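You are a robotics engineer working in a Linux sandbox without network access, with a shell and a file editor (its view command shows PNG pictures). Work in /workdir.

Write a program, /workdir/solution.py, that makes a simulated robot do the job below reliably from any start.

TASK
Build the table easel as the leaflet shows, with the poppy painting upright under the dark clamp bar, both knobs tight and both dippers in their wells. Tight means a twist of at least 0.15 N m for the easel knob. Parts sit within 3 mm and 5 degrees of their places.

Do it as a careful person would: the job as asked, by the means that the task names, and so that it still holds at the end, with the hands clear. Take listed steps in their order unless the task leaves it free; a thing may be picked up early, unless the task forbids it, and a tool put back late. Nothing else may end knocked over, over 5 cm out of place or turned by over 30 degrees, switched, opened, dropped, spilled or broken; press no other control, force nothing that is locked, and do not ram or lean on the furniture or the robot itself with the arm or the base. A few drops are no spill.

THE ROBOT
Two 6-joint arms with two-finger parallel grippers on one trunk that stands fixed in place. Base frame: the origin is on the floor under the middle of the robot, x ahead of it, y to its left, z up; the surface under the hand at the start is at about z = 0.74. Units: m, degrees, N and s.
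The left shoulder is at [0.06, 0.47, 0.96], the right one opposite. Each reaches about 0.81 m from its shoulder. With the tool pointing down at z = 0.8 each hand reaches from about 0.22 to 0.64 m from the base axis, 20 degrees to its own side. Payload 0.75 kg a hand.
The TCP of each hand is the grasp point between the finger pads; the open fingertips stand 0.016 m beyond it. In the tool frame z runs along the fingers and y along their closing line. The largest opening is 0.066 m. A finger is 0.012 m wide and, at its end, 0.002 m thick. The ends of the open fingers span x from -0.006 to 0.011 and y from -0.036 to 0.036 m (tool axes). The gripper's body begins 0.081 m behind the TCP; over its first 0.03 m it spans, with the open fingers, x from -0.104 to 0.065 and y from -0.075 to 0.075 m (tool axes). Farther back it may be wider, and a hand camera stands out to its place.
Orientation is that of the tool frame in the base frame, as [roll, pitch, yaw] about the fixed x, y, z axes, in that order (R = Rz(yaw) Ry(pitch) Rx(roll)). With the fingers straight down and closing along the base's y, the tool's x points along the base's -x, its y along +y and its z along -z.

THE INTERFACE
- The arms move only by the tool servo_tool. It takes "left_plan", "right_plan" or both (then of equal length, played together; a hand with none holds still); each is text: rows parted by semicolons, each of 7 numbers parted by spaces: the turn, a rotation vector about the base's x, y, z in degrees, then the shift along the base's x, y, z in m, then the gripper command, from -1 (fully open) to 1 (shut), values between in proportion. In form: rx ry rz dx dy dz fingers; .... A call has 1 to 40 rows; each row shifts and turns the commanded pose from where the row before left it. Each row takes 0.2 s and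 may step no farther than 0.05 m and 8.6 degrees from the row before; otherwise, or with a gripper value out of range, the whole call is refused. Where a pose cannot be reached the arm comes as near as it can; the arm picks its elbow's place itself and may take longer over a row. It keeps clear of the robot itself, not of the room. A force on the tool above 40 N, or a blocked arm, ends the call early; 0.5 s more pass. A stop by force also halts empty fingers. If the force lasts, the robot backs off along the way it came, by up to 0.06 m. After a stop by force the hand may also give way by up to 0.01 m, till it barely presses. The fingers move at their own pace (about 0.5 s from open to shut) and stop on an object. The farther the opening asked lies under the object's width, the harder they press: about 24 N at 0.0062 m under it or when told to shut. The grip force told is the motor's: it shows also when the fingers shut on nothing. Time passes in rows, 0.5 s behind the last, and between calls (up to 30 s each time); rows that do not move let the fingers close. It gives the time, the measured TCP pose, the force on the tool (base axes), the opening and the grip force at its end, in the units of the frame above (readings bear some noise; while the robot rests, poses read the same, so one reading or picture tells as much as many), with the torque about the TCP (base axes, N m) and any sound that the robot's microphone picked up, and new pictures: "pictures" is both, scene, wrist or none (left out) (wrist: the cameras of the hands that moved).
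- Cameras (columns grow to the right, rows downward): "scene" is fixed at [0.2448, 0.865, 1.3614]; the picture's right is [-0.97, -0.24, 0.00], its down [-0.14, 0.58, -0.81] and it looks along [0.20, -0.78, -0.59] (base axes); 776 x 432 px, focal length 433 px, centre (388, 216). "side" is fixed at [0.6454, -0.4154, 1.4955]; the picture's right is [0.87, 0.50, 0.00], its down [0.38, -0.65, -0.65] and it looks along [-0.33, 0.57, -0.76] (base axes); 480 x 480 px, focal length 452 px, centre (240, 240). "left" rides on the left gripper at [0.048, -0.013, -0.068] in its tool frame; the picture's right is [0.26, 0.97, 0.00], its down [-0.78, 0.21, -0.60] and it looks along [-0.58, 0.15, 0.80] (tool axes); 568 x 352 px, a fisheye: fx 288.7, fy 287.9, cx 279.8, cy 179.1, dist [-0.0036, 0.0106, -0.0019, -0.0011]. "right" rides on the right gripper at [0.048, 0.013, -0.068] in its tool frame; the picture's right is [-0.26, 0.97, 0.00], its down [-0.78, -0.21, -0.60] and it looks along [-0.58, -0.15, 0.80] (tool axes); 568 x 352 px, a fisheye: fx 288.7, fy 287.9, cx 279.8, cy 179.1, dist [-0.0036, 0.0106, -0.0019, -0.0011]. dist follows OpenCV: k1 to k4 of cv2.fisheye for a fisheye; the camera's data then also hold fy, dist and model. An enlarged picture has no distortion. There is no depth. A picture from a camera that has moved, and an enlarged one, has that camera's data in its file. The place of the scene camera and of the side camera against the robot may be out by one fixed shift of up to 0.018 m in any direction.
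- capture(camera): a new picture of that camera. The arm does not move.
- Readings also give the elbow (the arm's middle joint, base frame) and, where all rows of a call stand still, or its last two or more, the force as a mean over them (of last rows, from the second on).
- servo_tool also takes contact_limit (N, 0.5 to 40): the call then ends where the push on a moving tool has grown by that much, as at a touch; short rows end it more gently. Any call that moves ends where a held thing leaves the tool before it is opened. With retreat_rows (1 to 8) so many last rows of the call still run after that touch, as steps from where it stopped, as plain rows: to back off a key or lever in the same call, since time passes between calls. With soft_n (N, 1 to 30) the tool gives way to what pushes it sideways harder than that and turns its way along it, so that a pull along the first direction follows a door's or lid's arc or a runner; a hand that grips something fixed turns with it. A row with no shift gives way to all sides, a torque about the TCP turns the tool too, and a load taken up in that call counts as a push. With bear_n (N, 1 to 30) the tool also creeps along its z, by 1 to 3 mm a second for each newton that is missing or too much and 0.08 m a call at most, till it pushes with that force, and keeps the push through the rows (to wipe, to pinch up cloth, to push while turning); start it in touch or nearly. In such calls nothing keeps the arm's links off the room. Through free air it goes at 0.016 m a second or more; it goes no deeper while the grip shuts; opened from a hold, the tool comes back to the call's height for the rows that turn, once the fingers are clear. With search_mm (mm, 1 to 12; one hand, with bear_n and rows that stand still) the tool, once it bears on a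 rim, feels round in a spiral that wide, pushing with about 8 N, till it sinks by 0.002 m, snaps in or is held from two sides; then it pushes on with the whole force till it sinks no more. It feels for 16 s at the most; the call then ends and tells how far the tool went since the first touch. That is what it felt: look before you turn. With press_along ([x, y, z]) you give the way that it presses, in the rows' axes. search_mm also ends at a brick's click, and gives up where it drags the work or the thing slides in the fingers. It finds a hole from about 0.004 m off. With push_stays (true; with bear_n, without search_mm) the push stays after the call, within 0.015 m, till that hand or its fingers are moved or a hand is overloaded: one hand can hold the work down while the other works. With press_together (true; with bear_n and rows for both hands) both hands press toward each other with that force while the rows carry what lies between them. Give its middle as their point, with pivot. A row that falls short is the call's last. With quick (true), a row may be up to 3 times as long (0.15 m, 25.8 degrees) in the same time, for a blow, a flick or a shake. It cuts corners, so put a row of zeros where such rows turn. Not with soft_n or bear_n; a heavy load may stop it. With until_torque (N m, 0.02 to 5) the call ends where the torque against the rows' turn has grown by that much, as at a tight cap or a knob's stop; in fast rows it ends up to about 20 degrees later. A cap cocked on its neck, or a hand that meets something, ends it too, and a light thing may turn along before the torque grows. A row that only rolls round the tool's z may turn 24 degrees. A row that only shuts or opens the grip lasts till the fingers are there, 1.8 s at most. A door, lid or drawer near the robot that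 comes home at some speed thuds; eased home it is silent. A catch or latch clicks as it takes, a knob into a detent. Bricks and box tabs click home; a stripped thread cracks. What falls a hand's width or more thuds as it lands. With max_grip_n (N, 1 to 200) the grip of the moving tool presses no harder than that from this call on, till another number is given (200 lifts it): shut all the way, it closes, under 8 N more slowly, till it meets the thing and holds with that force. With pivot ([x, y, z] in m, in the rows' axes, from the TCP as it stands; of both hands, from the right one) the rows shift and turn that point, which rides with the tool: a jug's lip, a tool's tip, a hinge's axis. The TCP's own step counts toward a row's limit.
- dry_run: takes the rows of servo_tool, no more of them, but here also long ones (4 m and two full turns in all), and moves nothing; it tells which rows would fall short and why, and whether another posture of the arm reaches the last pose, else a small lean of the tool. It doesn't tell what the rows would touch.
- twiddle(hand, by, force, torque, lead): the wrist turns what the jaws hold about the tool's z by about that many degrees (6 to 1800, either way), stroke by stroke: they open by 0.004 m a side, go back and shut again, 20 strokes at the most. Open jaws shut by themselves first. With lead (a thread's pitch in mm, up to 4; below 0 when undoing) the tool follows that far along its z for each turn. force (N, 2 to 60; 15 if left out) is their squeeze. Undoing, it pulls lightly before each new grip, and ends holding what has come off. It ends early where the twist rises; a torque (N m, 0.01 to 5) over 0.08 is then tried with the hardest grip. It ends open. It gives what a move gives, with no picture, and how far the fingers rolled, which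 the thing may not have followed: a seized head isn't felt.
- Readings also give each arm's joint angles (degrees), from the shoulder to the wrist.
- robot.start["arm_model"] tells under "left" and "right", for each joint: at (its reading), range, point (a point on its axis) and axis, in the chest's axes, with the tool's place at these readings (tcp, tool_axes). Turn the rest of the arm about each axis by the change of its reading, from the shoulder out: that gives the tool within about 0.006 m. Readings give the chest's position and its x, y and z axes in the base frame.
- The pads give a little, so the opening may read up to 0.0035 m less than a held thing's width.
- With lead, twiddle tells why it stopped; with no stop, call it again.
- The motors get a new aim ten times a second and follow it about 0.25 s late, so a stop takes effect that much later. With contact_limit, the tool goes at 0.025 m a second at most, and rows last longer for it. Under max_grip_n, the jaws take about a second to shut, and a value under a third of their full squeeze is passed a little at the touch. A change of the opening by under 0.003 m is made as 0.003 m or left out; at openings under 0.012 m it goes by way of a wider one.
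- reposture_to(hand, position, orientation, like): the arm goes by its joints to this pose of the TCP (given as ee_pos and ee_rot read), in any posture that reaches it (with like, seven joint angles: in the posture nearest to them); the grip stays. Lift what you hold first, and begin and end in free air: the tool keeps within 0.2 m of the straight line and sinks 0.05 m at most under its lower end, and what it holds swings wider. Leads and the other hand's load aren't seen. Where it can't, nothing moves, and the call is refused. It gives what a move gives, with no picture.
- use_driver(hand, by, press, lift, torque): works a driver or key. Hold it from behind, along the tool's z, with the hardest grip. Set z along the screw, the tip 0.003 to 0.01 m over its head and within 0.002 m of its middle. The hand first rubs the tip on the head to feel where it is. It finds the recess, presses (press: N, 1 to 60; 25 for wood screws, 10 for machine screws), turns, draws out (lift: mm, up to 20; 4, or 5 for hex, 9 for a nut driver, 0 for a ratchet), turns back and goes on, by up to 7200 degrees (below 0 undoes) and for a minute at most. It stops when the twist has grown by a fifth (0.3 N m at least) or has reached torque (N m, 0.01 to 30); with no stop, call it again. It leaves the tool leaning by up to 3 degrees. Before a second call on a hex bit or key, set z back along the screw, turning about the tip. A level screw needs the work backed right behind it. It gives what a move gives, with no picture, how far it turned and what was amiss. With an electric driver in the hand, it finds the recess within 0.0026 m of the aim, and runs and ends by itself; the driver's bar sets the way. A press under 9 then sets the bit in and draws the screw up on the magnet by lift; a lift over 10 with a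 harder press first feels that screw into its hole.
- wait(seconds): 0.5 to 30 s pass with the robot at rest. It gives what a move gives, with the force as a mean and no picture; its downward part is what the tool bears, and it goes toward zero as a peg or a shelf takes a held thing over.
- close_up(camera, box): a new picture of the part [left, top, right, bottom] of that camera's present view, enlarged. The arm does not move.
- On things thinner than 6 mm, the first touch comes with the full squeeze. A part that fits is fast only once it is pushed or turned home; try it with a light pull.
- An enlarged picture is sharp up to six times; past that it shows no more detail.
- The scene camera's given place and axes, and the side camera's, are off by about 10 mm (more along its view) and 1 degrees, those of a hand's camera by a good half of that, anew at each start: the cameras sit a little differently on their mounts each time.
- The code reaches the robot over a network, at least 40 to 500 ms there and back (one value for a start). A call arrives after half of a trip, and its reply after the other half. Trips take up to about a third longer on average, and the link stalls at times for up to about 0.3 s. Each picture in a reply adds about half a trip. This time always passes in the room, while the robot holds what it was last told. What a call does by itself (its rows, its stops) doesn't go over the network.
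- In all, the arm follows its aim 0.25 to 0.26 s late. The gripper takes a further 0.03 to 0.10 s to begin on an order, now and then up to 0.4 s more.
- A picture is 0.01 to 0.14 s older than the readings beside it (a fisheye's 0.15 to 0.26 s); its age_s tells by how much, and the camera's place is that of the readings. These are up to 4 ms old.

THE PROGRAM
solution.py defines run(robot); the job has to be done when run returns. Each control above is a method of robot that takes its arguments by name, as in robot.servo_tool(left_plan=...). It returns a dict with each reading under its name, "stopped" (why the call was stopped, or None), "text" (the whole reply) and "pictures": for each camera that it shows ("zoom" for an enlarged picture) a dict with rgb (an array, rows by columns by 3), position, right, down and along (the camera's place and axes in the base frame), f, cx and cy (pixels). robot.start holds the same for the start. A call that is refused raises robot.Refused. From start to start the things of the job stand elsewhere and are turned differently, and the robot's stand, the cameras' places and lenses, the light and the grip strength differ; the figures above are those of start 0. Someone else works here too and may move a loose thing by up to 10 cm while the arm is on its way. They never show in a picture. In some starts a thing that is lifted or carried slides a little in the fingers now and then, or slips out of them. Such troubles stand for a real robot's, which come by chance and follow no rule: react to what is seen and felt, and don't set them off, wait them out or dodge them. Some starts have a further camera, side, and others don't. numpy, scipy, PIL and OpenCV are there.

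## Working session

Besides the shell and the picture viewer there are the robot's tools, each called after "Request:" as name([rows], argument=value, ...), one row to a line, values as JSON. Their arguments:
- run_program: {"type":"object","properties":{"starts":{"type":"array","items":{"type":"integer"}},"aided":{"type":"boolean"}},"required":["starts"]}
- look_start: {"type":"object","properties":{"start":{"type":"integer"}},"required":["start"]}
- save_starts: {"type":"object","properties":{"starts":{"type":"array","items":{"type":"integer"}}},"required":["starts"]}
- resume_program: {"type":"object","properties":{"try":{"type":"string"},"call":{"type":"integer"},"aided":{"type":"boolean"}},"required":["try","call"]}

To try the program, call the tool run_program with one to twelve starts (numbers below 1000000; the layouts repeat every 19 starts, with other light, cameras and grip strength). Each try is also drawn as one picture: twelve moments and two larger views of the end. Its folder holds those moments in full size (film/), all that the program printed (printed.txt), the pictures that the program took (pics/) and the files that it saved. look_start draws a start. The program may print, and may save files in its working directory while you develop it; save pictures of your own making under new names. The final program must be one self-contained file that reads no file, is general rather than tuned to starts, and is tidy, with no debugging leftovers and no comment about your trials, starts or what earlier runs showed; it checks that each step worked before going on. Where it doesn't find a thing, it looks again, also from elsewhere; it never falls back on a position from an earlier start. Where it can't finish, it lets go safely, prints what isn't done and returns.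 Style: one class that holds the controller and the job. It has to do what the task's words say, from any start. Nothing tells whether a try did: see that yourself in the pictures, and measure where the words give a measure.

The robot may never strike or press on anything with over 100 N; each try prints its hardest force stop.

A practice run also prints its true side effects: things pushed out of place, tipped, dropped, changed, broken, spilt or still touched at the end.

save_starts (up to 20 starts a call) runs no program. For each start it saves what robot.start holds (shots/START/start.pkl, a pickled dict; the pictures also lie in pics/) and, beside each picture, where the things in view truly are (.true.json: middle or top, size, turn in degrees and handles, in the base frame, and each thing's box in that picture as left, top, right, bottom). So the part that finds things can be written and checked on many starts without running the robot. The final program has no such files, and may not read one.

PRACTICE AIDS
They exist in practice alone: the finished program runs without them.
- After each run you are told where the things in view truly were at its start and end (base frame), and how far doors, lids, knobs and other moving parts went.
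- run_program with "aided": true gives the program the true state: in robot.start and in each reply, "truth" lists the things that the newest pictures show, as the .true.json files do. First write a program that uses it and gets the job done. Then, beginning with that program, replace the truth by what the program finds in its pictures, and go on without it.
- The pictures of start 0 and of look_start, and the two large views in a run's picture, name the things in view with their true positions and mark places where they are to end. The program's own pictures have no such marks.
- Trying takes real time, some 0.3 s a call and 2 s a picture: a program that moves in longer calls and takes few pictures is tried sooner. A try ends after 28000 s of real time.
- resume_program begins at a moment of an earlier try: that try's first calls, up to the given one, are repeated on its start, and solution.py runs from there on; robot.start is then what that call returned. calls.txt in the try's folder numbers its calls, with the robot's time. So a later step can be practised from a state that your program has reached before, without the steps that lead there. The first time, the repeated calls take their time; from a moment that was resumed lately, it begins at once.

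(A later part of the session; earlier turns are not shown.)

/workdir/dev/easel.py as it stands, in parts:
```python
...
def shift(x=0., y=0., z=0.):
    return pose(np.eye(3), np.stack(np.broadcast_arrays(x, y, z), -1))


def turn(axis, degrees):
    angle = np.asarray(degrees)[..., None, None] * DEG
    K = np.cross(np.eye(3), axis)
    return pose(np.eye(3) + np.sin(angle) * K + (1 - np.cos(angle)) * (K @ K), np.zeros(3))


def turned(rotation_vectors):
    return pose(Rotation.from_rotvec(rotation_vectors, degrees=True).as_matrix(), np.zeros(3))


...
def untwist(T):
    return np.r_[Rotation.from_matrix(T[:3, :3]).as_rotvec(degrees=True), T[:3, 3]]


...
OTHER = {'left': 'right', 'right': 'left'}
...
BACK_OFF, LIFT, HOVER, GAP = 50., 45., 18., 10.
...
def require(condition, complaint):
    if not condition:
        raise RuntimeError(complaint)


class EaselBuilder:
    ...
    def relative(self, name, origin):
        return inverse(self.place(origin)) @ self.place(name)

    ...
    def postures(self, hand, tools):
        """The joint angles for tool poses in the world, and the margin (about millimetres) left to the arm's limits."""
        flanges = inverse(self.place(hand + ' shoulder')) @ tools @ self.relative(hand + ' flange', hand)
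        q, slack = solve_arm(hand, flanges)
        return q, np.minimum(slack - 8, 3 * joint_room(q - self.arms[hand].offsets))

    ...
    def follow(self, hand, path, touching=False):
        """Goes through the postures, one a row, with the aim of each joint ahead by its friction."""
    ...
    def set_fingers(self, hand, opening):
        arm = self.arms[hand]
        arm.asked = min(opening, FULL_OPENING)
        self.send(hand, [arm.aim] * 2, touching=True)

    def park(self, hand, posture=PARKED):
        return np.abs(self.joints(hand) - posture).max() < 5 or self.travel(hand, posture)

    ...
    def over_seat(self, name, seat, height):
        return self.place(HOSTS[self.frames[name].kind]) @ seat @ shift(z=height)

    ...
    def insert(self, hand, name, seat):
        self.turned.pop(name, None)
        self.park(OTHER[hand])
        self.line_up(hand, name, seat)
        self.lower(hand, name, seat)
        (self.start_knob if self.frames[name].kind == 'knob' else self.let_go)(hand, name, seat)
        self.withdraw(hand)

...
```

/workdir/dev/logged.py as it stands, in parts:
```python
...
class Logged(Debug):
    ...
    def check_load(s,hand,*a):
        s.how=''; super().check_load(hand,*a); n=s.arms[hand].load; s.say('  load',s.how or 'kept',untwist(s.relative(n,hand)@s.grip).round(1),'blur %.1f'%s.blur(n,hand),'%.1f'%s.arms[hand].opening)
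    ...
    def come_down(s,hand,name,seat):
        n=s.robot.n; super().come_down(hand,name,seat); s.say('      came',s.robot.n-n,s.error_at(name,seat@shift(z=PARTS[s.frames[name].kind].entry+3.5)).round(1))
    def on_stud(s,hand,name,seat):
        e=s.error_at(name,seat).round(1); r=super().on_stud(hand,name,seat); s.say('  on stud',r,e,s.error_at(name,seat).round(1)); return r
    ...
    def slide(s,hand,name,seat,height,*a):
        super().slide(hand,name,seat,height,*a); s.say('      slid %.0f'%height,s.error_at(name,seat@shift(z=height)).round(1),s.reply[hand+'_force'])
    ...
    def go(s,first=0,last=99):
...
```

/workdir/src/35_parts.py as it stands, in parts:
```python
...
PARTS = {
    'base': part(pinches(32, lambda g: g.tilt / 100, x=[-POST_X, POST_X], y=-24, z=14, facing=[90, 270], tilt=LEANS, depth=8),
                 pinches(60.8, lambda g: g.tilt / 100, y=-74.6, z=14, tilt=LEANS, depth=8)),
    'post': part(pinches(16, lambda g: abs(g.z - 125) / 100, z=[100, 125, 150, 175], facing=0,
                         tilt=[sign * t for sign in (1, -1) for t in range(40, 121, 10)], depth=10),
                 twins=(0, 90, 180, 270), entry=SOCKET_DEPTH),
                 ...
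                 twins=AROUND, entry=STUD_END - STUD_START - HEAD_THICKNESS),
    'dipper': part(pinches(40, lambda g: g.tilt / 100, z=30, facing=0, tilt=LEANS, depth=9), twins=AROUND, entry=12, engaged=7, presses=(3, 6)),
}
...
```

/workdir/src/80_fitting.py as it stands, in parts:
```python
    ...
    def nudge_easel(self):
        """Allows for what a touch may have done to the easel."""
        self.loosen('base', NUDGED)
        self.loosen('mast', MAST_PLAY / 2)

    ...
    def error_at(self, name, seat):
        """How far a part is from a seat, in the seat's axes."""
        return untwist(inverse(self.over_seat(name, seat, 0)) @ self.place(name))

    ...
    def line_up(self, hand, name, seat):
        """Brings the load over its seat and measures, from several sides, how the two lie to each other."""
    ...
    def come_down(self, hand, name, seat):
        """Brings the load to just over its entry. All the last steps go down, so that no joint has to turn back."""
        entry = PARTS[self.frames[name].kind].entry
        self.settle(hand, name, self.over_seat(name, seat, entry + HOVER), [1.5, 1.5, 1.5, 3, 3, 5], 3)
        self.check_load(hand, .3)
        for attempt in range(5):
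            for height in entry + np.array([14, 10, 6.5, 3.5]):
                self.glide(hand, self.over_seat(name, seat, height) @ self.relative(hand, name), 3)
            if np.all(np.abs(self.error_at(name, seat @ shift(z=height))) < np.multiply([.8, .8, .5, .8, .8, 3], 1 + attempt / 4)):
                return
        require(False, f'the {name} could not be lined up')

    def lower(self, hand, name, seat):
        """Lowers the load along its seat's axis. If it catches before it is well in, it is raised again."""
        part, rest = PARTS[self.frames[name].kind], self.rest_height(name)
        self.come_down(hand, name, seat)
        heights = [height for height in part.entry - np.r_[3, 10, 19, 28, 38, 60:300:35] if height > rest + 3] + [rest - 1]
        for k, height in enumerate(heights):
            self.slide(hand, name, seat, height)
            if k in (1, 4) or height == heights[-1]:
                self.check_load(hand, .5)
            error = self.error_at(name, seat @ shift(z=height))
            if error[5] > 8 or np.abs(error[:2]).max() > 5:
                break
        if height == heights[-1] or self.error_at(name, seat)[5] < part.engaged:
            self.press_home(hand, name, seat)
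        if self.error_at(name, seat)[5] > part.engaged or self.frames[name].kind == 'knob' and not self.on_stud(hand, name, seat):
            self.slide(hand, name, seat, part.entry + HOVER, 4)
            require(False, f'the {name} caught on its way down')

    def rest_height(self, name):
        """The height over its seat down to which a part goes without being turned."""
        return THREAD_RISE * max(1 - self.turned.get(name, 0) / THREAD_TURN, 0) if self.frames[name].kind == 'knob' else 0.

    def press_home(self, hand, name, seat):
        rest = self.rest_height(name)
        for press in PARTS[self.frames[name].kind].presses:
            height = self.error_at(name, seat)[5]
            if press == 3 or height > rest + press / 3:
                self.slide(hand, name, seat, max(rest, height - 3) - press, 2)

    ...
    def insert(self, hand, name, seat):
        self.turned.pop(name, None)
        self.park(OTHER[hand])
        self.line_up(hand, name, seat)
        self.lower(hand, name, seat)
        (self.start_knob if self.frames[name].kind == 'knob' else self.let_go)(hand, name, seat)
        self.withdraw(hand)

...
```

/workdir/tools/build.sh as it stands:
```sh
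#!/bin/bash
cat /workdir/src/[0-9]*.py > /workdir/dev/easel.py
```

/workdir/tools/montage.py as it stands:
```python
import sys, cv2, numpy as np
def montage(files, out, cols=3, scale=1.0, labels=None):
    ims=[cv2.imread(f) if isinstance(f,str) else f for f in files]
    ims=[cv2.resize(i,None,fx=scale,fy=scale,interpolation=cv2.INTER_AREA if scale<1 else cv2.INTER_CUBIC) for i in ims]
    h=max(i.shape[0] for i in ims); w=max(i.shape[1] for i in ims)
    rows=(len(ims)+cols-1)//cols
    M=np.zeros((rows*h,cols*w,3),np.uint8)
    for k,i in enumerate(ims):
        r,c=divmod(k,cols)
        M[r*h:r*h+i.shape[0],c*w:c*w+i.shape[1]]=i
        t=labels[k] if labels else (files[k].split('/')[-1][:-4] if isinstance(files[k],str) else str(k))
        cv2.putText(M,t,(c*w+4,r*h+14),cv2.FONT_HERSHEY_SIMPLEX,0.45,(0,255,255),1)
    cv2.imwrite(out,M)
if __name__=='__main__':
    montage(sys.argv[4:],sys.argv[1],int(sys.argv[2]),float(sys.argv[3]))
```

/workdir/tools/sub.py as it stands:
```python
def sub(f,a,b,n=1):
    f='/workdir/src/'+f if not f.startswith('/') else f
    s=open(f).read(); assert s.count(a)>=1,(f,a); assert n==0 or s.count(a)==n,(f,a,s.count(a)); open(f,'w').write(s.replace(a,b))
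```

```bash
cd /workdir && cat runs/047_start62/log.txt | cut -c1-200; cd runs/047_start62; python3 - <<'E'
import sys,glob,cv2; sys.path.insert(0,'/workdir/tools')
from montage import montage
fs=sorted(glob.glob('z0*.png')); montage([cv2.resize(cv2.imread(f),(400,400)) for f in fs],'/workdir/view/a.png',4,1,[f for f in fs])
E
```

```text
[104] STEP 6 fitting the post
[104] pick post 2 left skew 0 merit 2.89 [ -0.   5. 130.] [ 0.   -0.94 -0.34]
[116]   closed [ 0.1 -0.3 -0.3 -0.7 -0.2 -1.5] [ 0.2 -0.9 -0.  -0.5  0.3 -1.9] 14.9 marks None
[119]   load meas [ 0.4 -0.  -0.2 -0.6  0.2 -1.9] blur 4.9 14.9
[122]   load kept [ 0.4 -0.  -0.2 -0.6  0.2 -1.9] blur 6.2 14.9
[124]   load kept [ 0.4 -0.  -0.2 -0.6  0.2 -1.9] blur 7.3 14.9
[127]   inspect True [0.65 0.32 1.11 0.97 1.85 0.94]
[130]   inspect True [0.39 0.26 0.83 0.56 0.67 0.74]
--- [2, 0, 0]
146    peek over 0.81 [ 0.4 -0.4  1.9  0.5 -0.1 39.8] [ 0.4 -0.3  2.5  0.4 -0.5 39.4] [1.4 0.3 1.1 0.5 2.4 1.3] [-4.6, 2.6, 0.9] [-0.08, 0.02, -0.13] 14.9
151    peek h33 0.78 [-0.1  0.2  2.3  0.3  0.5 32.6] [ 0.6  0.4  3.1  0.1 -0.1 32.4] [1.4 0.3 1.2 0.6 2.6 3.3] [-6.2, 3.3, 2.8] [0.26, 0.12, 0.12] 14.9
156    peek h26 0.77 [-0.6  0.3  2.6  1.  -1.9 32.3] [-0.1  0.7  3.   0.3 -2.  31.8] [1.4 0.3 1.2 0.6 2.6 3.3] [-7.0, 4.7, 4.8] [-0.05, 0.2, -0.15] 14.9
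161    peek h17 0.92 [-1.6 -0.1  2.8  3.7 -7.1 31.5] [-0.4  0.8  3.2  1.3 -6.2 31.2] [1.4 0.3 1.4 0.6 2.7 3.3] [-6.9, 3.1, 10.9] [-0.01, 0.28, -0.15] 15.0
--- [-2, 0, 0]
188    peek over 0.86 [-0.1 -0.1 -2.1  0.7 -0.5 40.6] [ 0.5  0.1 -1.7  0.4  0.3 39.3] [1.3 0.4 1.1 0.6 2.  1.9] [-1.0, 1.2, 1.0] [-0.01, 0.02, -0.19] 14.9
193    peek h33 0.95 [-0.5 -0.3 -1.6  2.6 -1.2 36.4] [-0.  -0.2 -1.1  3.  -0.5 35.8] [1.3 0.4 1.1 0.6 1.9 1.8] [-6.1, 3.1, 3.4] [0.14, 0.06, -0.04] 14.9
198    peek h26 0.93 [-1.  -0.2 -1.4  4.  -3.3 36.2] [-1.  -0.1 -0.4  3.8 -2.3 36.8] [1.4 0.4 1.1 0.6 2.  1.8] [-7.1, 4.7, 8.2] [0.12, 0.19, 0.12] 14.9
--- [0, 0, 0]
220    peek over 0.95 [ 0.3  0.1  0.1  0.2  0.7 37.3] [ 0.8  0.1  0.4  0.5 -1.4 35.2] [1.7 0.4 1.8 0.5 1.8 2.4] [-4.5, 1.7, 1.5] [0.07, 0.0, 0.2] 14.9
225    peek h33 1.00 [-0.3 -0.  -0.4 -1.2 -0.9 32.2] [-0.2 -0.5 -0.3  0.3 -1.5 31.3] [1.8 0.4 2.1 0.6 2.4 3.3] [-4.5, 2.9, 2.2] [0.06, -0.07, 0.15] 14.9
230    peek h26 0.92 [-0.2 -0.  -0.3 -1.1 -1.1 26.3] [-0.2 -0.4 -0.1  0.1 -1.3 26. ] [1.9 0.4 2.1 0.6 2.5 3.3] [-3.4, 3.0, 1.7] [0.05, 0.07, -0.24] 14.9
235    peek h17 0.92 [-0.5 -0.1 -0.  -0.5 -2.2 19.6] [-0.3 -0.  -0.  -0.1 -1.5 17.7] [1.8 0.4 2.1 0.7 2.6 3.3] [-5.7, 2.5, 2.7] [-0.11, 0.01, -0.1] 14.9
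--- [0, 0, 0]
263    peek over 0.91 [-0.1  0.1  0.  -0.1 -0.5 37.7] [-0.3  1.1  2.2  2.  -0.3 38.6] [0.3 1.7 1.4 2.6 0.4 1.1] [-4.2, 0.6, 1.1] [-0.02, -0.01, 0.08] 14.9
268    peek h33 0.96 [-0.2 -0.1 -0.   0.2 -1.5 35.1] [-0.5  1.4  3.   1.8 -1.1 34.6] [0.3 1.7 1.4 2.6 0.4 1.2] [0.9, -0.1, 0.8] [0.14, 0.0, 0.08] 14.9
273    peek h26 1.00 [-0.4  0.1  0.   1.3 -2.5 34.6] [-0.6  1.3  2.9  4.  -2.  34.7] [0.3 1.7 1.3 2.6 0.4 1.2] [-7.0, 3.4, 5.2] [0.06, 0.14, -0.01] 14.9
[286]   load kept [ 0.6  3.1  0.4 -2.6  0.1 -2.2] blur 2.5 14.9
[290]       came 6 [ 0.  -0.1  0.1  0.7  0.2  0.9]
[291]       slid 33 [-0.1 -0.1 -0.2  0.3 -0.1 -0.4] [-7.7, 3.5, 3.8]
[292]       slid 26 [-0.1 -0.2 -0.3 -0.  -0.  -0.9] [-7.5, 2.5, 2.9]
[294]   load kept [ 0.6  3.1  0.4 -2.6  0.1 -2.2] blur 3.6 14.9
[295]       slid 17 [ 0.  -0.  -0.3 -0.  -0.3 -1.3] [-7.2, 4.0, 2.1]
[296]       slid 8 [-0.3 -0.   0.   0.3 -0.8  0.5] [-2.7, 1.2, 2.4]
[297]       slid -1 [-0.3  0.  -0.1  0.4 -1.4  1.4] [-7.9, 5.4, 4.3]
[299]   load kept [ 0.6  3.1  0.4 -2.6  0.1 -2.2] blur 4.5 14.9
[300]       slid -3 [-0.4  0.1 -0.1  0.5 -1.8  3.3] [-1.1, 1.0, 5.5]
[300]   lowered [-0.4  0.1 -0.1  0.5 -1.8  0.3] [-1.1, 1.0, 5.5]
[307]   inspect True [0.84 0.29 0.64 0.4  1.1  0.65]
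[307]   seated True [-0.  -0.  -0.  -0.1  0.1  0.8]
ALL DONE
```

View /workdir/view/a.png

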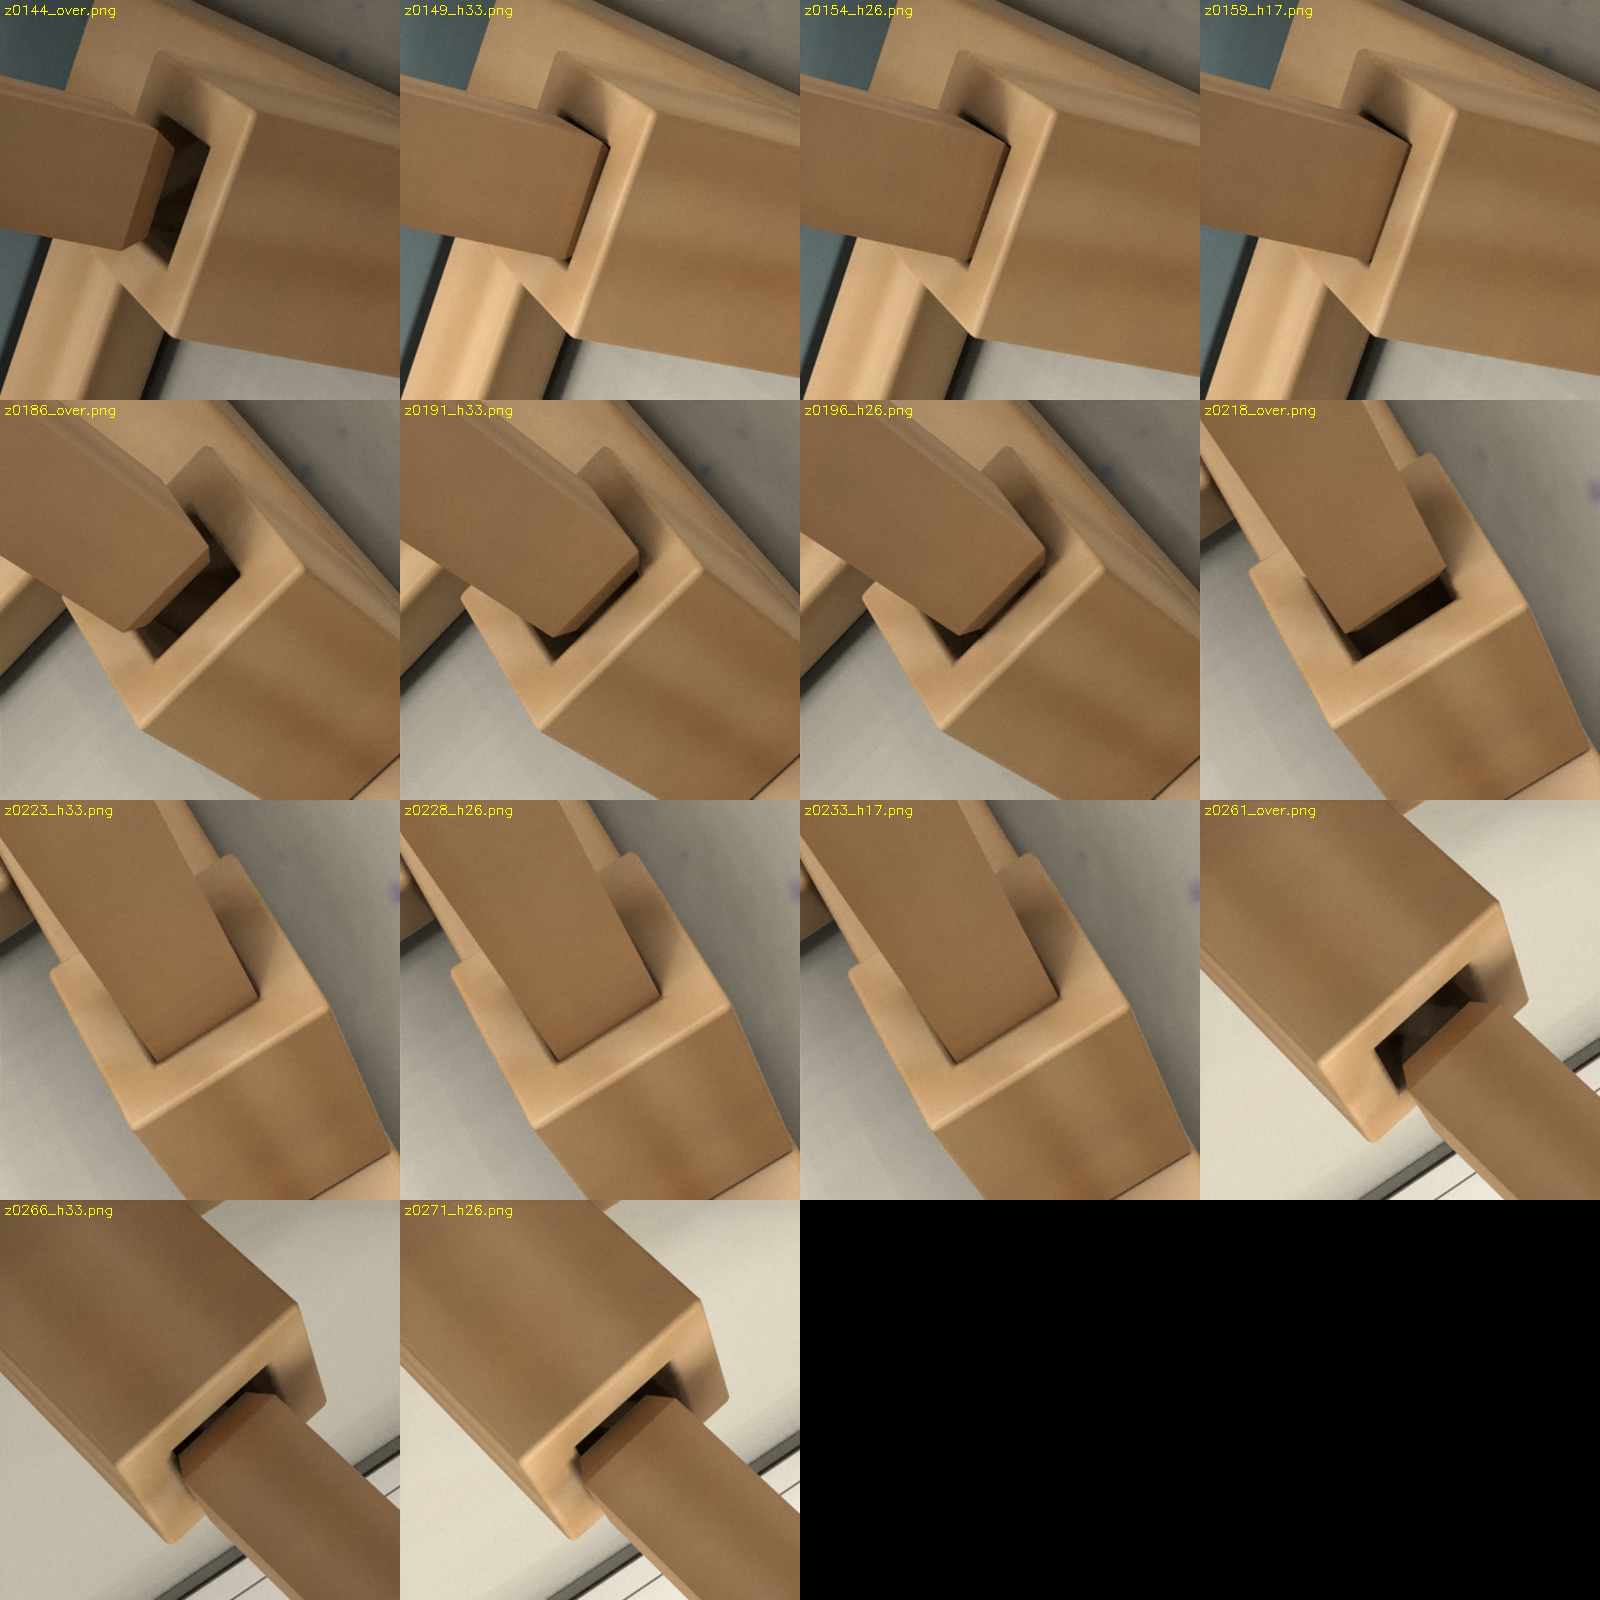

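```bash
cd /workdir && python3 - <<'E'
import sys; sys.path.insert(0,'tools')
from sub import sub
sub('80_fitting.py','np.array([14, 10, 6.5, 3.5])','np.array([14, 10.5, 7, 4, 1.5])')
sub('80_fitting.py','''        """Lowers the load along its seat's axis. If it catches before it is well in, it is raised again."""
        part, rest = PARTS[self.frames[name].kind], self.rest_height(name)
        self.come_down(hand, name, seat)
        heights = [height for height in part.entry - np.r_[3, 10, 19, 28, 38, 60:300:35] if height > rest + 3] + [rest - 1]
        for k, height in enumerate(heights):
            self.slide(hand, name, seat, height)
            if k in (1, 4) or height == heights[-1]:
                self.check_load(hand, .5)
            error = self.error_at(name, seat @ shift(z=height))
            if error[5] > 8 or np.abs(error[:2]).max() > 5:
                break
        if height == heights[-1] or self.error_at(name, seat)[5] < part.engaged:
            self.press_home(hand, name, seat)
        if self.error_at(name, seat)[5] > part.engaged or self.frames[name].kind == 'knob' and not self.on_stud(hand, name, seat):
            self.slide(hand, name, seat, part.entry + HOVER, 4)
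            require(False, f'the {name} caught on its way down')
''','''        """Lowers the load along its seat's axis and tells whether it went in. If it catches, it is raised again."""
        part, rest = PARTS[self.frames[name].kind], self.rest_height(name)
        self.come_down(hand, name, seat)
        heights = [height for height in part.entry - np.r_[2, 10, 19, 28, 38, 60:300:35] if height > rest + 3] + [rest - 1]
        for k, height in enumerate(heights):
            self.slide(hand, name, seat, height)
            if k in (1, 4) or height == heights[-1]:
                self.check_load(hand, .5)
            error = self.error_at(name, seat @ shift(z=height))
            if error[5] > (5.5 if k < 2 else 8) or np.abs(error[:2]).max() > 5:
                break
        if height == heights[-1] or self.error_at(name, seat)[5] < part.engaged:
            self.press_home(hand, name, seat)
        entered = self.error_at(name, seat)[5] <= part.engaged and (self.frames[name].kind != 'knob' or self.on_stud(hand, name, seat))
        if not entered:
            self.slide(hand, name, seat, part.entry + HOVER, 4)
            self.nudge_easel()
        return entered
''')
sub('80_fitting.py','''        self.turned.pop(name, None)
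        self.park(OTHER[hand])
        self.line_up(hand, name, seat)
        self.lower(hand, name, seat)
        (self''','''        """A square post wedges if it is turned a little, so each new try turns it another way."""
        self.turned.pop(name, None)
        for yaw in np.array([0, 0, -1.5, 1.5]) * (self.frames[name].kind == 'post'):
            self.park(OTHER[hand])
            self.line_up(hand, name, seat)
            if self.lower(hand, name, seat @ turn(Z, yaw)):
                break
        else:
            require(False, f'the {name} caught on its way down')
        (self''')
sub('35_parts.py','entry=12, engaged=7','entry=12, engaged=3.7')
sub('/workdir/dev/logged.py','entry+3.5','entry+1.5')
E
tools/build.sh
cat > solution.py <<'E'
import sys; sys.path.insert(0,'/workdir/dev')
from logged import *
class L(Logged):
    def quiet(s,*a): pass
    def checkpoint(s,t): pass
    def lower(s,hand,name,seat):
        say=s.say; s.say=s.quiet
        for yaw in (0,0,0,-1.5,1.5)*3:
            st=seat@turn(Z,yaw); n=s.robot.n
            try: s.come_down(hand,name,st)
            except RuntimeError: say('not lined up'); continue
            e=s.error_at(name,seat).round(1); out=[]; n=s.robot.n-n
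            for h in (34,26):
                s.slide(hand,name,st,h); out.append(s.error_at(name,st)[3:].round(1))
            s.slide(hand,name,st,54,4); s.nudge_easel(); s.line_up(hand,name,seat)
            say(yaw,n,e,*out)
        s.say=say
        return super().lower(hand,name,seat)
    attempts=1
def run(robot):
    b=L(robot,'/workdir/runs/044_start62/ck_s5.pk'); b.go(6,6)
E
```

```text
(no output)
```

Request:
resume_program(try="044_start62", call=104)

```text
start 62: the program ran to its end; ended at 1674 s after 1244 calls; force stops 0; side effects: none; picture: runs/048_start62/film.png
truly, at the start (base frame, m): easel base middle [0.57, 0.032, 0.773], turned -92.0 degrees; easel post middle [0.505, 0.395, 0.773], turned -90.0 degrees; water dipper middle [0.382, -0.166, 0.769], turned 64.0 degrees; easel post middle [0.505, 0.345, 0.773], turned -90.0 degrees; water dipper middle [0.396, -0.263, 0.769], turned -86.0 degrees; easel ledge middle [0.466, -0.213, 0.776], turned -86.0 degrees; poppy painting middle [0.643, -0.202, 0.824], turned -86.0 degrees; easel clamp bar middle [0.587, -0.195, 0.765], turned -98.0 degrees; easel head rail middle [0.505, 0.285, 0.772], turned 0.0 degrees; easel knob middle [0.387, 0.157, 0.749], turned -68.0 degrees; easel knob middle [0.615, 0.217, 0.758], turned -90.0 degrees; easel parts board middle [0.508, -0.211, 0.759], turned -86.0 degrees; easel parts board middle [0.505, 0.305, 0.752], turned -90.0 degrees
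truly, at the end (base frame, m): easel base middle [0.454, 0.078, 0.773], turned 1.0 degrees; easel post middle [0.528, 0.11, 0.896], turned -178.0 degrees; water dipper middle [0.382, -0.166, 0.769], turned 64.0 degrees; easel post middle [0.505, 0.345, 0.773], turned -90.0 degrees; water dipper middle [0.396, -0.263, 0.769], turned -86.0 degrees; easel ledge middle [0.466, -0.213, 0.776], turned -86.0 degrees; poppy painting middle [0.643, -0.202, 0.824], turned -86.0 degrees; easel clamp bar middle [0.587, -0.195, 0.765], turned -98.0 degrees; easel head rail middle [0.505, 0.285, 0.772], turned 0.0 degrees; easel knob middle [0.377, 0.261, 0.758], turned -133.0 degrees; easel knob middle [0.615, 0.217, 0.758], turned -90.0 degrees
ALL DONE
```

```bash
cd /workdir && cat runs/048_start62/log.txt | cut -c1-160
```

```text
[104] STEP 6 fitting the post
[104] pick post 2 left skew 0 merit 2.89 [ -0.   5. 130.] [ 0.   -0.94 -0.34]
[116]   closed [ 0.2 -0.1  0.1 -1.3 -0.3  0.1] [ 0.2 -0.5  0.  -1.1  0.2 -0.4] 14.9 marks None
[119]   load meas [ 0.4  0.2 -0.  -1.2  0.2 -0.4] blur 4.9 14.9
[122]   load kept [ 0.4  0.2 -0.  -1.2  0.2 -0.4] blur 6.2 14.9
[124]   load kept [ 0.4  0.2 -0.  -1.2  0.2 -0.4] blur 7.3 14.9
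[127]   inspect True [0.66 0.32 1.11 0.97 1.86 0.92]
[130]   inspect True [0.38 0.26 0.8  0.51 0.65 0.72]
[150] 0 7 [-0.   0.  -0.1 -0.5 -0.5 37.3] [ 0.1 -0.6 34.5] [ 0.6 -0.3 29.8]
[175] 0 12 [-0.2  0.1 -0.2  0.  -0.8 36.4] [ 0.4 -0.8 33.4] [-0.1 -0.4 25.8]
[200] 0 12 [-0.  -0.1  0.1  0.8 -0.6 37.4] [ 2.8 -1.3 35.5] [ 3.4 -3.6 34.7]
[232] -1.5 13 [-0.2  0.3 -1.4 -0.9  0.  36.7] [ 0.  -0.7 33.7] [ 0.5 -0.1 24.2]
[259] 1.5 8 [ 0.1 -0.   1.4 -0.5 -0.3 35.8] [ 0.4  0.2 32.5] [ 1.4 -1.  31.9]
[295] 0 23 [ 0.  -0.3  0.   0.5 -0.8 37. ] [ 0.5 -0.6 34.8] [ 1.7 -3.1 32.5]
[320] 0 12 [-0.2  0.  -0.3 -0.  -0.6 37.8] [-1.  -1.7 34.2] [ 1.  -4.4 34.1]
[350] 0 17 [-0.1  0.2  0.1 -0.6 -0.6 38.9] [-0.8  0.3 34.4] [ 1.   0.8 28.6]
[376] -1.5 13 [-0.2  0.1 -1.6 -0.3 -0.6 38.2] [-0.1 -0.6 33.8] [ 0.9 -1.5 32.4]
[417] 1.5 28 [ 0.1 -0.2  1.5  0.6  0.3 36.9] [ 1.   0.5 34. ] [ 0.1 -0.  25.3]
[442] 0 12 [-0.2 -0.2 -0.1  0.2 -0.8 39.2] [ 1.1 -0.6 35.4] [ 0.9 -1.  29.2]
[468] 0 13 [-0.2  0.  -0.2 -0.5 -0.6 37.6] [ 1.8  0.1 35.9] [ 1.  -1.6 32.5]
[488] 0 7 [-0.   0.2  0.2 -0.4  0.2 37.5] [ 0.5  0.2 32.1] [-0.2  0.9 24.2]
[514] -1.5 13 [-0.   0.2 -1.6 -0.4  0.5 35.3] [ 0.3 -0.2 35.3] [ 0.9 -0.  31.1]
[540] 1.5 13 [-0.  -0.1  1.5  0.5 -0.  38.1] [ 0.2 -0.1 35.1] [ 2.6 -3.  34.9]
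[542]   load kept [-0.   4.6 -0.  -3.   0.4  0.8] blur 3.4 14.9
[547]       came 7 [-0.3 -0.1  0.1  0.2 -0.2 -0.7]
[548]       slid 34 [-0.2  0.2  0.2  0.7 -0.6 -1. ] [-8.4, 3.3, 2.1]
[549]       slid 26 [-0.7  0.2  0.7  2.4 -2.5  6.6] [-3.5, 2.6, 5.5]
[551]   load MOVEDmeas [ 0.1  6.9 -1.1 -3.7  0.8  1.3] blur 6.8 14.9
[552]       slid 54 [ 0.1  0.5  0.4  0.4  0.4 -5.5] [5.2, -2.8, -4.5]
[552]   lowered [ 0.1  0.5  0.4  0.4  0.4 48.5] [5.2, -2.8, -4.5]
[555]   load kept [ 0.1  6.9 -1.1 -3.7  0.8  1.3] blur 7.7 14.9
[557]   load meas [ 0.   7.3 -1.1 -3.8  0.8  1.6] blur 7.8 14.9
[560]   inspect True [0.54 0.18 0.88 0.61 1.46 0.85]
[563]   inspect True [0.45 0.14 0.66 0.27 0.84 0.45]
[583] 0 7 [-0.2 -0.2  0.1  0.4 -0.4 36.9] [-0.7  0.3 32.4] [-0.4  0.1 24.6]
[606] 0 7 [ 0.  -0.  -0.  -0.2 -0.  36.1] [-0.   0.3 33.8] [-0.3 -0.6 27. ]
[627] 0 8 [-0.   0.2  0.2  0.   0.4 36.1] [-0.7  0.6 32.2] [ 0.6  1.1 24.4]
[650] -1.5 7 [ 0.1  0.1 -1.6 -0.4  0.2 36.7] [ 1.1 -1.7 35.4] [ 1.6 -2.9 32.1]
[680] 1.5 8 [ 0.2 -0.3  1.5  0.7 -0.1 39.5] [ 0.2 -0.5 33.3] [ 1.6 -2.9 32.4]
[701] 0 8 [ 0.1  0.1  0.2 -0.7  0.7 35.4] [ 0.9 -0.4 35.4] [ 3.2 -3.6 35.5]
[727] 0 13 [-0.2 -0.   0.1  0.1  0.  38.3] [-0.3 -0.  33.7] [ 0.7 -1.3 31.8]
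[758] 0 12 [-0.4 -0.  -0.2 -0.8 -0.8 36.8] [ 0.4 -1.  34.2] [-0.4 -1.  26.3]
[779] -1.5 8 [ 0.1 -0.1 -1.6  0.3  0.1 37.6] [-1.3 -0.8 34.2] [ 0.3 -3.8 33.7]
[817] 1.5 19 [ 0.1  0.1  1.5 -0.7  0.  36.7] [-0.5 -0.4 34.1] [ 1.5 -2.4 32.3]
[841] 0 8 [ 0.1 -0.  -0.1 -0.2 -0.3 36.7] [ 1.2 -1.  34.6] [ 1.6 -3.6 32.4]
[862] 0 8 [ 0.  -0.   0.1 -0.3 -0.1 36.5] [-0.7  0.9 33. ] [ 0.9 -0.3 29.9]
[890] 0 12 [-0.1  0.1  0.1 -0.1 -0.5 36.4] [-0.2  0.2 33.9] [ 1.6  0.3 27. ]
[912] -1.5 9 [ 0.2  0.1 -1.8 -0.4  0.  36.9] [ 0.2  0.2 33.9] [ 1.2 -1.8 33.1]
[948] 1.5 23 [-0.2 -0.2  1.6  0.7 -0.4 38.6] [ 0.6  0.1 32.2] [ 1.4 -1.9 32.2]
[951]   load kept [ 1.7 13.8 -0.1 -7.5  1.2  1.3] blur 3.0 14.9
[956]       came 8 [ 0.   0.2 -0.  -0.8  0.1 -0.1]
[957]       slid 34 [-0.2  0.2  0.1 -0.2 -0.7 -0.4] [-7.9, 3.8, 3.8]
[958]       slid 26 [-0.9  0.1  0.2  1.3 -3.   7.3] [-8.1, 5.4, 9.9]
[960]   load MOVED [ 1.9 15.4 -0.9 -8.   1.4  1.4] blur 6.8 14.9
[961]       slid 54 [ 0.3  0.5  0.3 -0.2  1.8 -5.9] [8.8, -3.0, -4.0]
[961]   lowered [ 0.3  0.5  0.3 -0.2  1.8 48.1] [8.8, -3.0, -4.0]
[964]   load MOVEDmeas [-0.4 14.9 -0.3 -9.3  1.3  3.2] blur 7.8 14.9
[966]   load meas [ -1.1  14.9  -0.4 -10.4   1.2   3.1] blur 7.9 14.9
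[969]   inspect True [0.29 0.16 0.77 0.7  0.87 0.61]
[972]   inspect True [0.22 0.15 0.63 0.45 0.52 0.51]
[1005] 0 8 [ 0.1  0.   0.  -0.7  0.5 36.9] [-0.4 -0.5 33. ] [ 1.3 -3.1 31.6]
[1025] 0 7 [ 0.  -0.3 -0.1  0.6 -0.7 39.1] [ 0.7  0.2 33.5] [ 1.1 -1.2 30. ]
[1051] 0 13 [ 0.  -0.3 -0.   0.4 -0.5 38.6] [-0.2 -1.2 35.1] [ 1.2 -2.4 33.8]
[1072] -1.5 8 [-0.  -0.1 -1.5  0.8  0.1 37.6] [-0.5 -1.2 35. ] [ 0.6 -3.  34.5]
[1094] 1.5 9 [-0.1 -0.1  1.5 -0.4 -0.7 36.5] [ 0.1 -1.  34.3] [-0.3 -1.3 27.4]
[1115] 0 8 [-0.  -0.3 -0.1  0.3 -0.1 37. ] [ 0.1 -0.3 35.6] [ 0.4 -2.1 33.5]
[1143] 0 12 [ 0.   0.2  0.1  0.4  0.  37.3] [-0.3 -0.8 34.5] [ 0.5 -2.6 33.5]
[1168] 0 12 [-0.  -0.  -0.3 -0.6 -0.1 36.8] [-0.  -1.4 34.2] [-0.  -1.7 29.1]
[1188] -1.5 7 [-0.1  0.  -1.4  0.5 -0.3 37.1] [ 0.3 -0.8 34.9] [ 1.4 -3.  33.2]
[1209] 1.5 8 [-0.1 -0.2  1.6  0.6 -0.3 38.3] [ 0.  -0.4 34.1] [ 0.3 -0.7 28.5]
[1235] 0 13 [-0.1  0.1  0.   0.4  0.2 36.9] [-0.7 -0.5 32.9] [-0.1 -0.6 24.4]
[1255] 0 7 [ 0.  -0.  -0.1 -0.3  0.4 35.5] [ 0.7 -0.2 33.1] [ 1.2 -1.8 27.6]
[1275] 0 7 [ 0.1 -0.1 -0.  -0.   0.7 36.7] [-0.4  0.1 33. ] [ 0.   0.  24.8]
[1296] -1.5 8 [ 0.1  0.4 -1.4 -0.8  0.1 36.8] [ 0.4  0.4 33.4] [ 1.1 -1.7 31.9]
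[1317] 1.5 8 [-0.1  0.1  1.4 -0.4 -0.4 38.5] [ 0.1 -1.1 33.7] [ 0.3 -1.8 26.9]
[1320]   load kept [ 0.  19.6 -0.2 -8.   1.   2.9] blur 2.5 14.9
[1330]       came 13 [ 0.3  0.2  0.1 -0.1  0.5 -0.5]
[1331]       slid 34 [-0.  -0.3 -0.2  0.4 -0.3 -0.9] [-4.4, 3.2, 3.0]
[1332]       slid 26 [-0.1 -0.3 -0.1  0.6 -0.7 -0.1] [-8.1, 3.0, 3.1]
[1334]   load kept [ 0.  19.6 -0.2 -8.   1.   2.9] blur 3.0 14.9
[1335]       slid 17 [-0.2 -0.2 -0.1  0.7 -0.8  0.1] [-8.7, 2.9, 4.2]
[1336]       slid 8 [-0.3 -0.  -0.1  0.8 -1.3  1.2] [-7.4, 4.4, 5.0]
[1337]       slid -1 [-0.2 -0.2 -0.2  0.9 -1.6  3.1] [-7.2, 5.2, 5.9]
[1339]   load kept [ 0.  19.6 -0.2 -8.   1.   2.9] blur 3.5 14.9
[1340]       slid -3 [-0.4 -0.3 -0.1  1.  -1.7  3.2] [0.3, 0.8, 5.9]
[1340]   lowered [-0.4 -0.3 -0.1  1.  -1.7  0.2] [0.3, 0.8, 5.9]
[1347]   inspect True [0.62 0.41 0.84 0.88 1.45 1.56]
[1347]   seated True [-0.  -0.  -0.  -0.   0.   0.1]
ALL DONE
```

```bash
cd /workdir && cat > solution.py <<'E'
import sys; sys.path.insert(0,'/workdir/dev')
from logged import *
class L(Logged):
    def quiet(s,*a): pass
    def checkpoint(s,t): pass
    def lower(s,hand,name,seat):
        say=s.say; s.say=s.quiet
        s.set_fingers(hand,14.2); say('grip',s.reply[hand+'_grasp_force'],s.arms[hand].opening); s.line_up(hand,name,seat)
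        for yaw in (0,0,0,-1.5,1.5,-2.5,2.5)*2:
            st=seat@turn(Z,yaw); n=s.robot.n
            try: s.come_down(hand,name,st)
            except RuntimeError: say('not lined up'); continue
            e=s.error_at(name,seat).round(1); out=[]; n=s.robot.n-n
            for h in (34,28):
                s.slide(hand,name,st,h); out.append(s.error_at(name,st)[3:].round(1))
            if out[-1][2]>30.5:
              for a,b in ((0,2),(2,0),(0,-2),(-2,-4),(-4,0),(0,4)):
                g=s.relative(hand,name); top=s.over_seat(name,st,28)
                s.follow(hand,s.postures(hand,top@turn(Z,np.linspace(a,b,1+int(abs(a-b)*2.5)))@g)[0],touching=True)
                q=s.error_at(name,st); out.append('%+d:%.1f(%.1f %.1f %.1f)'%(b,q[5],q[2],q[3],q[4]))
                if q[5]<30.5: break
            s.slide(hand,name,st,54,4); s.nudge_easel(); s.line_up(hand,name,seat)
            say(yaw,n,e[3:],*out,untwist(s.relative(name,hand)@s.grip).round(1))
        s.say=say
        super().lower(hand,name,seat); return True
    attempts=1
def run(robot):
    b=L(robot,'/workdir/runs/044_start62/ck_s5.pk'); b.go(6,6)
E
```

```text
(no output)
```

Request:
resume_program(try="044_start62", call=104)

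```text
start 62: the program ran to its end; ended at 766 s after 429 calls; force stops 0; side effects: none; picture: runs/049_start62/film.png
truly, at the start (base frame, m): easel base middle [0.57, 0.032, 0.773], turned -92.0 degrees; easel post middle [0.505, 0.395, 0.773], turned -90.0 degrees; water dipper middle [0.382, -0.166, 0.769], turned 64.0 degrees; easel post middle [0.505, 0.345, 0.773], turned -90.0 degrees; water dipper middle [0.396, -0.263, 0.769], turned -86.0 degrees; easel ledge middle [0.466, -0.213, 0.776], turned -86.0 degrees; poppy painting middle [0.643, -0.202, 0.824], turned -86.0 degrees; easel clamp bar middle [0.587, -0.195, 0.765], turned -98.0 degrees; easel head rail middle [0.505, 0.285, 0.772], turned 0.0 degrees; easel knob middle [0.387, 0.157, 0.749], turned -68.0 degrees; easel knob middle [0.615, 0.217, 0.758], turned -90.0 degrees; easel parts board middle [0.508, -0.211, 0.759], turned -86.0 degrees; easel parts board middle [0.505, 0.305, 0.752], turned -90.0 degrees
truly, at the end (base frame, m): easel base middle [0.452, 0.07, 0.773], turned 0.0 degrees; easel post middle [0.527, 0.1, 0.896], turned -180.0 degrees; water dipper middle [0.382, -0.166, 0.769], turned 64.0 degrees; easel post middle [0.505, 0.345, 0.773], turned -90.0 degrees; water dipper middle [0.396, -0.263, 0.769], turned -86.0 degrees; easel ledge middle [0.466, -0.213, 0.776], turned -86.0 degrees; poppy painting middle [0.643, -0.202, 0.824], turned -86.0 degrees; easel clamp bar middle [0.587, -0.195, 0.765], turned -98.0 degrees; easel head rail middle [0.505, 0.285, 0.772], turned 0.0 degrees; easel knob middle [0.377, 0.261, 0.758], turned -133.0 degrees; easel knob middle [0.615, 0.217, 0.758], turned -90.0 degrees
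ALL DONE
```

```bash
cd /workdir && cat runs/049_start62/log.txt | cut -c1-260
```

```text
[104] STEP 6 fitting the post
[104] pick post 2 left skew 0 merit 2.89 [ -0.   5. 130.] [ 0.   -0.94 -0.34]
[116]   closed [ 0.1 -0.3 -0.2 -1.  -0.3 -1. ] [ 0.3 -0.5 -0.1 -0.8  0.2 -1.5] 14.9 marks None
[119]   load meas [ 0.5  0.2 -0.2 -0.9  0.2 -1.6] blur 4.9 14.9
[122]   load kept [ 0.5  0.2 -0.2 -0.9  0.2 -1.6] blur 6.2 14.9
[124]   load kept [ 0.5  0.2 -0.2 -0.9  0.2 -1.6] blur 7.3 14.9
[127]   inspect True [0.64 0.32 1.11 0.98 1.85 0.93]
[130]   inspect True [0.39 0.26 0.78 0.52 0.66 0.73]
[131] grip 9.3 15.4
[167] 0 7 [ 0.1 -0.6 38.2] [-0.5 -0.2 33.5] [-0.5 -1.8 29.9] [ 1.1  1.5  1.3 -2.  -0.1 -0. ]
[201] 0 17 [-0.3 -0.1 37.8] [-0.6 -0.3 35.6] [ 2.1 -2.7 35.1] +2:35.0(1.8 1.8 -2.4) +0:34.9(0.1 1.9 -3.1) -2:34.8(-1.6 1.3 -3.0) -4:27.9(-3.9 0.5 0.7) [ 0.2  0.6  0.7 -3.1  0.7  0.3]
[221] 0 7 [-0.4 -0.2 36.4] [ 0.3  0.  34. ] [-0.6  0.2 28.1] [ 0.  -0.5  0.8 -1.4  0.6 -0.1]
[241] -1.5 7 [-0.  -0.6 36.1] [-0.1  0.2 31.8] [ 0.4  1.  27.4] [ 0.  -1.3  0.6 -2.5  0.5 -0.9]
[278] 1.5 18 [ 0.7 -0.1 38.3] [ 1.8 -2.5 38.1] [ 3.5 -3.  35.5] +2:35.4(1.7 2.8 -3.0) +0:35.4(0.3 2.7 -2.4) -2:35.4(-1.7 3.0 -2.9) -4:35.3(-3.7 3.0 -2.8) +0:35.3(-0.2 2.7 -3.3) +4:35.2(3.8 2.6 -3.4) [ 0.1 -0.8  0.  -3.6  0.7 -0.6]
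[300] -2.5 8 [ 0.3 -0.1 36.8] [-0.5 -0.5 33.9] [ 0.8 -2.  32.5] +2:24.4(2.0 0.1 -0.4) [-0.5 -1.6 -0.1 -3.5  0.5 -1.3]
[323] 2.5 8 [-0.3  0.2 36.6] [-0.  -0.4 34.3] [ 2.3 -1.7 32.9] +2:32.6(2.0 2.6 -2.8) +0:30.3(0.3 0.8 0.1) [ 0.3 -2.3  0.3 -3.   0.6 -1.3]
[344] 0 8 [-0.8  0.4 35. ] [ 0.2  0.2 33.9] [ 0.9 -1.  28.7] [ 0.2 -2.3  0.3 -3.4  0.6 -1.3]
[374] 0 17 [ 0.7 -1.1 38.2] [-0.5  0.1 33.5] [-0.6  0.2 26.6] [ 0.2 -3.3  0.5 -3.4  0.6 -1.7]
[403] 0 10 [-0.6  0.3 34.7] [ 0.5  0.6 32.4] [ 0.4  0.2 27.2] [-0.1 -4.   0.5 -3.   0.5 -1.4]
[429] -1.5 13 [-0.6  0.4 35.5] [ 0.1 -0.5 33.1] [ 0.4 -0.2 29. ] [-0.5 -4.7  0.1 -3.3  0.5 -1.6]
[462] 1.5 18 [-0.7 -0.3 36.9] [ 0.3  0.4 34.7] [ 1.4 -2.1 33. ] +2:30.9(2.1 0.6 -2.0) +0:27.6(0.1 0.4 -0.5) [-0.6 -5.2  0.2 -2.   0.5 -1.4]
[484] -2.5 8 [-0.2  0.1 35.7] [-0.1  0.1 32.5] [ 0.9 -1.  31.9] +2:27.3(1.8 1.0 -1.0) [-0.7 -5.8  0.2 -2.7  0.5 -1.7]
[507] 2.5 8 [-0.3 -0.1 38. ] [-0.8 -0.1 34.8] [ 1.4 -2.8 32.4] +2:32.6(1.8 1.0 -2.7) +0:29.5(0.3 0.1 -0.9) [-0.2 -5.8  0.3 -3.1  0.5 -1.7]
[510]   load kept [-0.2 -5.8  0.3 -3.1  0.5 -1.7] blur 2.6 15.4
[515]       came 8 [-0.3  0.1  0.3 -0.1 -0.6 -0.8]
[516]       slid 34 [-0.1 -0.2  0.1  0.2 -0.5 -0.7] [-4.6, 2.6, 1.2]
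[517]       slid 26 [-0.  -0.2  0.  -0.1  0.2 -0.5] [-6.1, 3.4, 1.3]
[519]   load kept [-0.2 -5.8  0.3 -3.1  0.5 -1.7] blur 3.8 15.4
[520]       slid 17 [-0.   0.1  0.1 -0.8  1.   0.1] [-6.8, 3.8, 1.6]
[521]       slid 8 [-0.1  0.1 -0.   0.4 -0.2 -0.4] [-7.8, 3.6, 1.9]
[522]       slid -1 [-0.4 -0.3  0.3  0.4 -0.7  2.1] [2.5, -0.1, 3.0]
[524]   load kept [-0.2 -5.8  0.3 -3.1  0.5 -1.7] blur 4.7 15.4
[525]       slid -3 [-0.1 -0.2  0.2  0.7 -0.7  3.5] [-7.4, 3.1, 4.4]
[525]   lowered [-0.1 -0.2  0.2  0.7 -0.7  0.5] [-7.4, 3.1, 4.4]
[532]   inspect True [0.42 0.54 0.67 0.82 0.84 1.46]
[532]   seated True [-0.   0.   0.   0.1 -0.  -0.1]
ALL DONE
```

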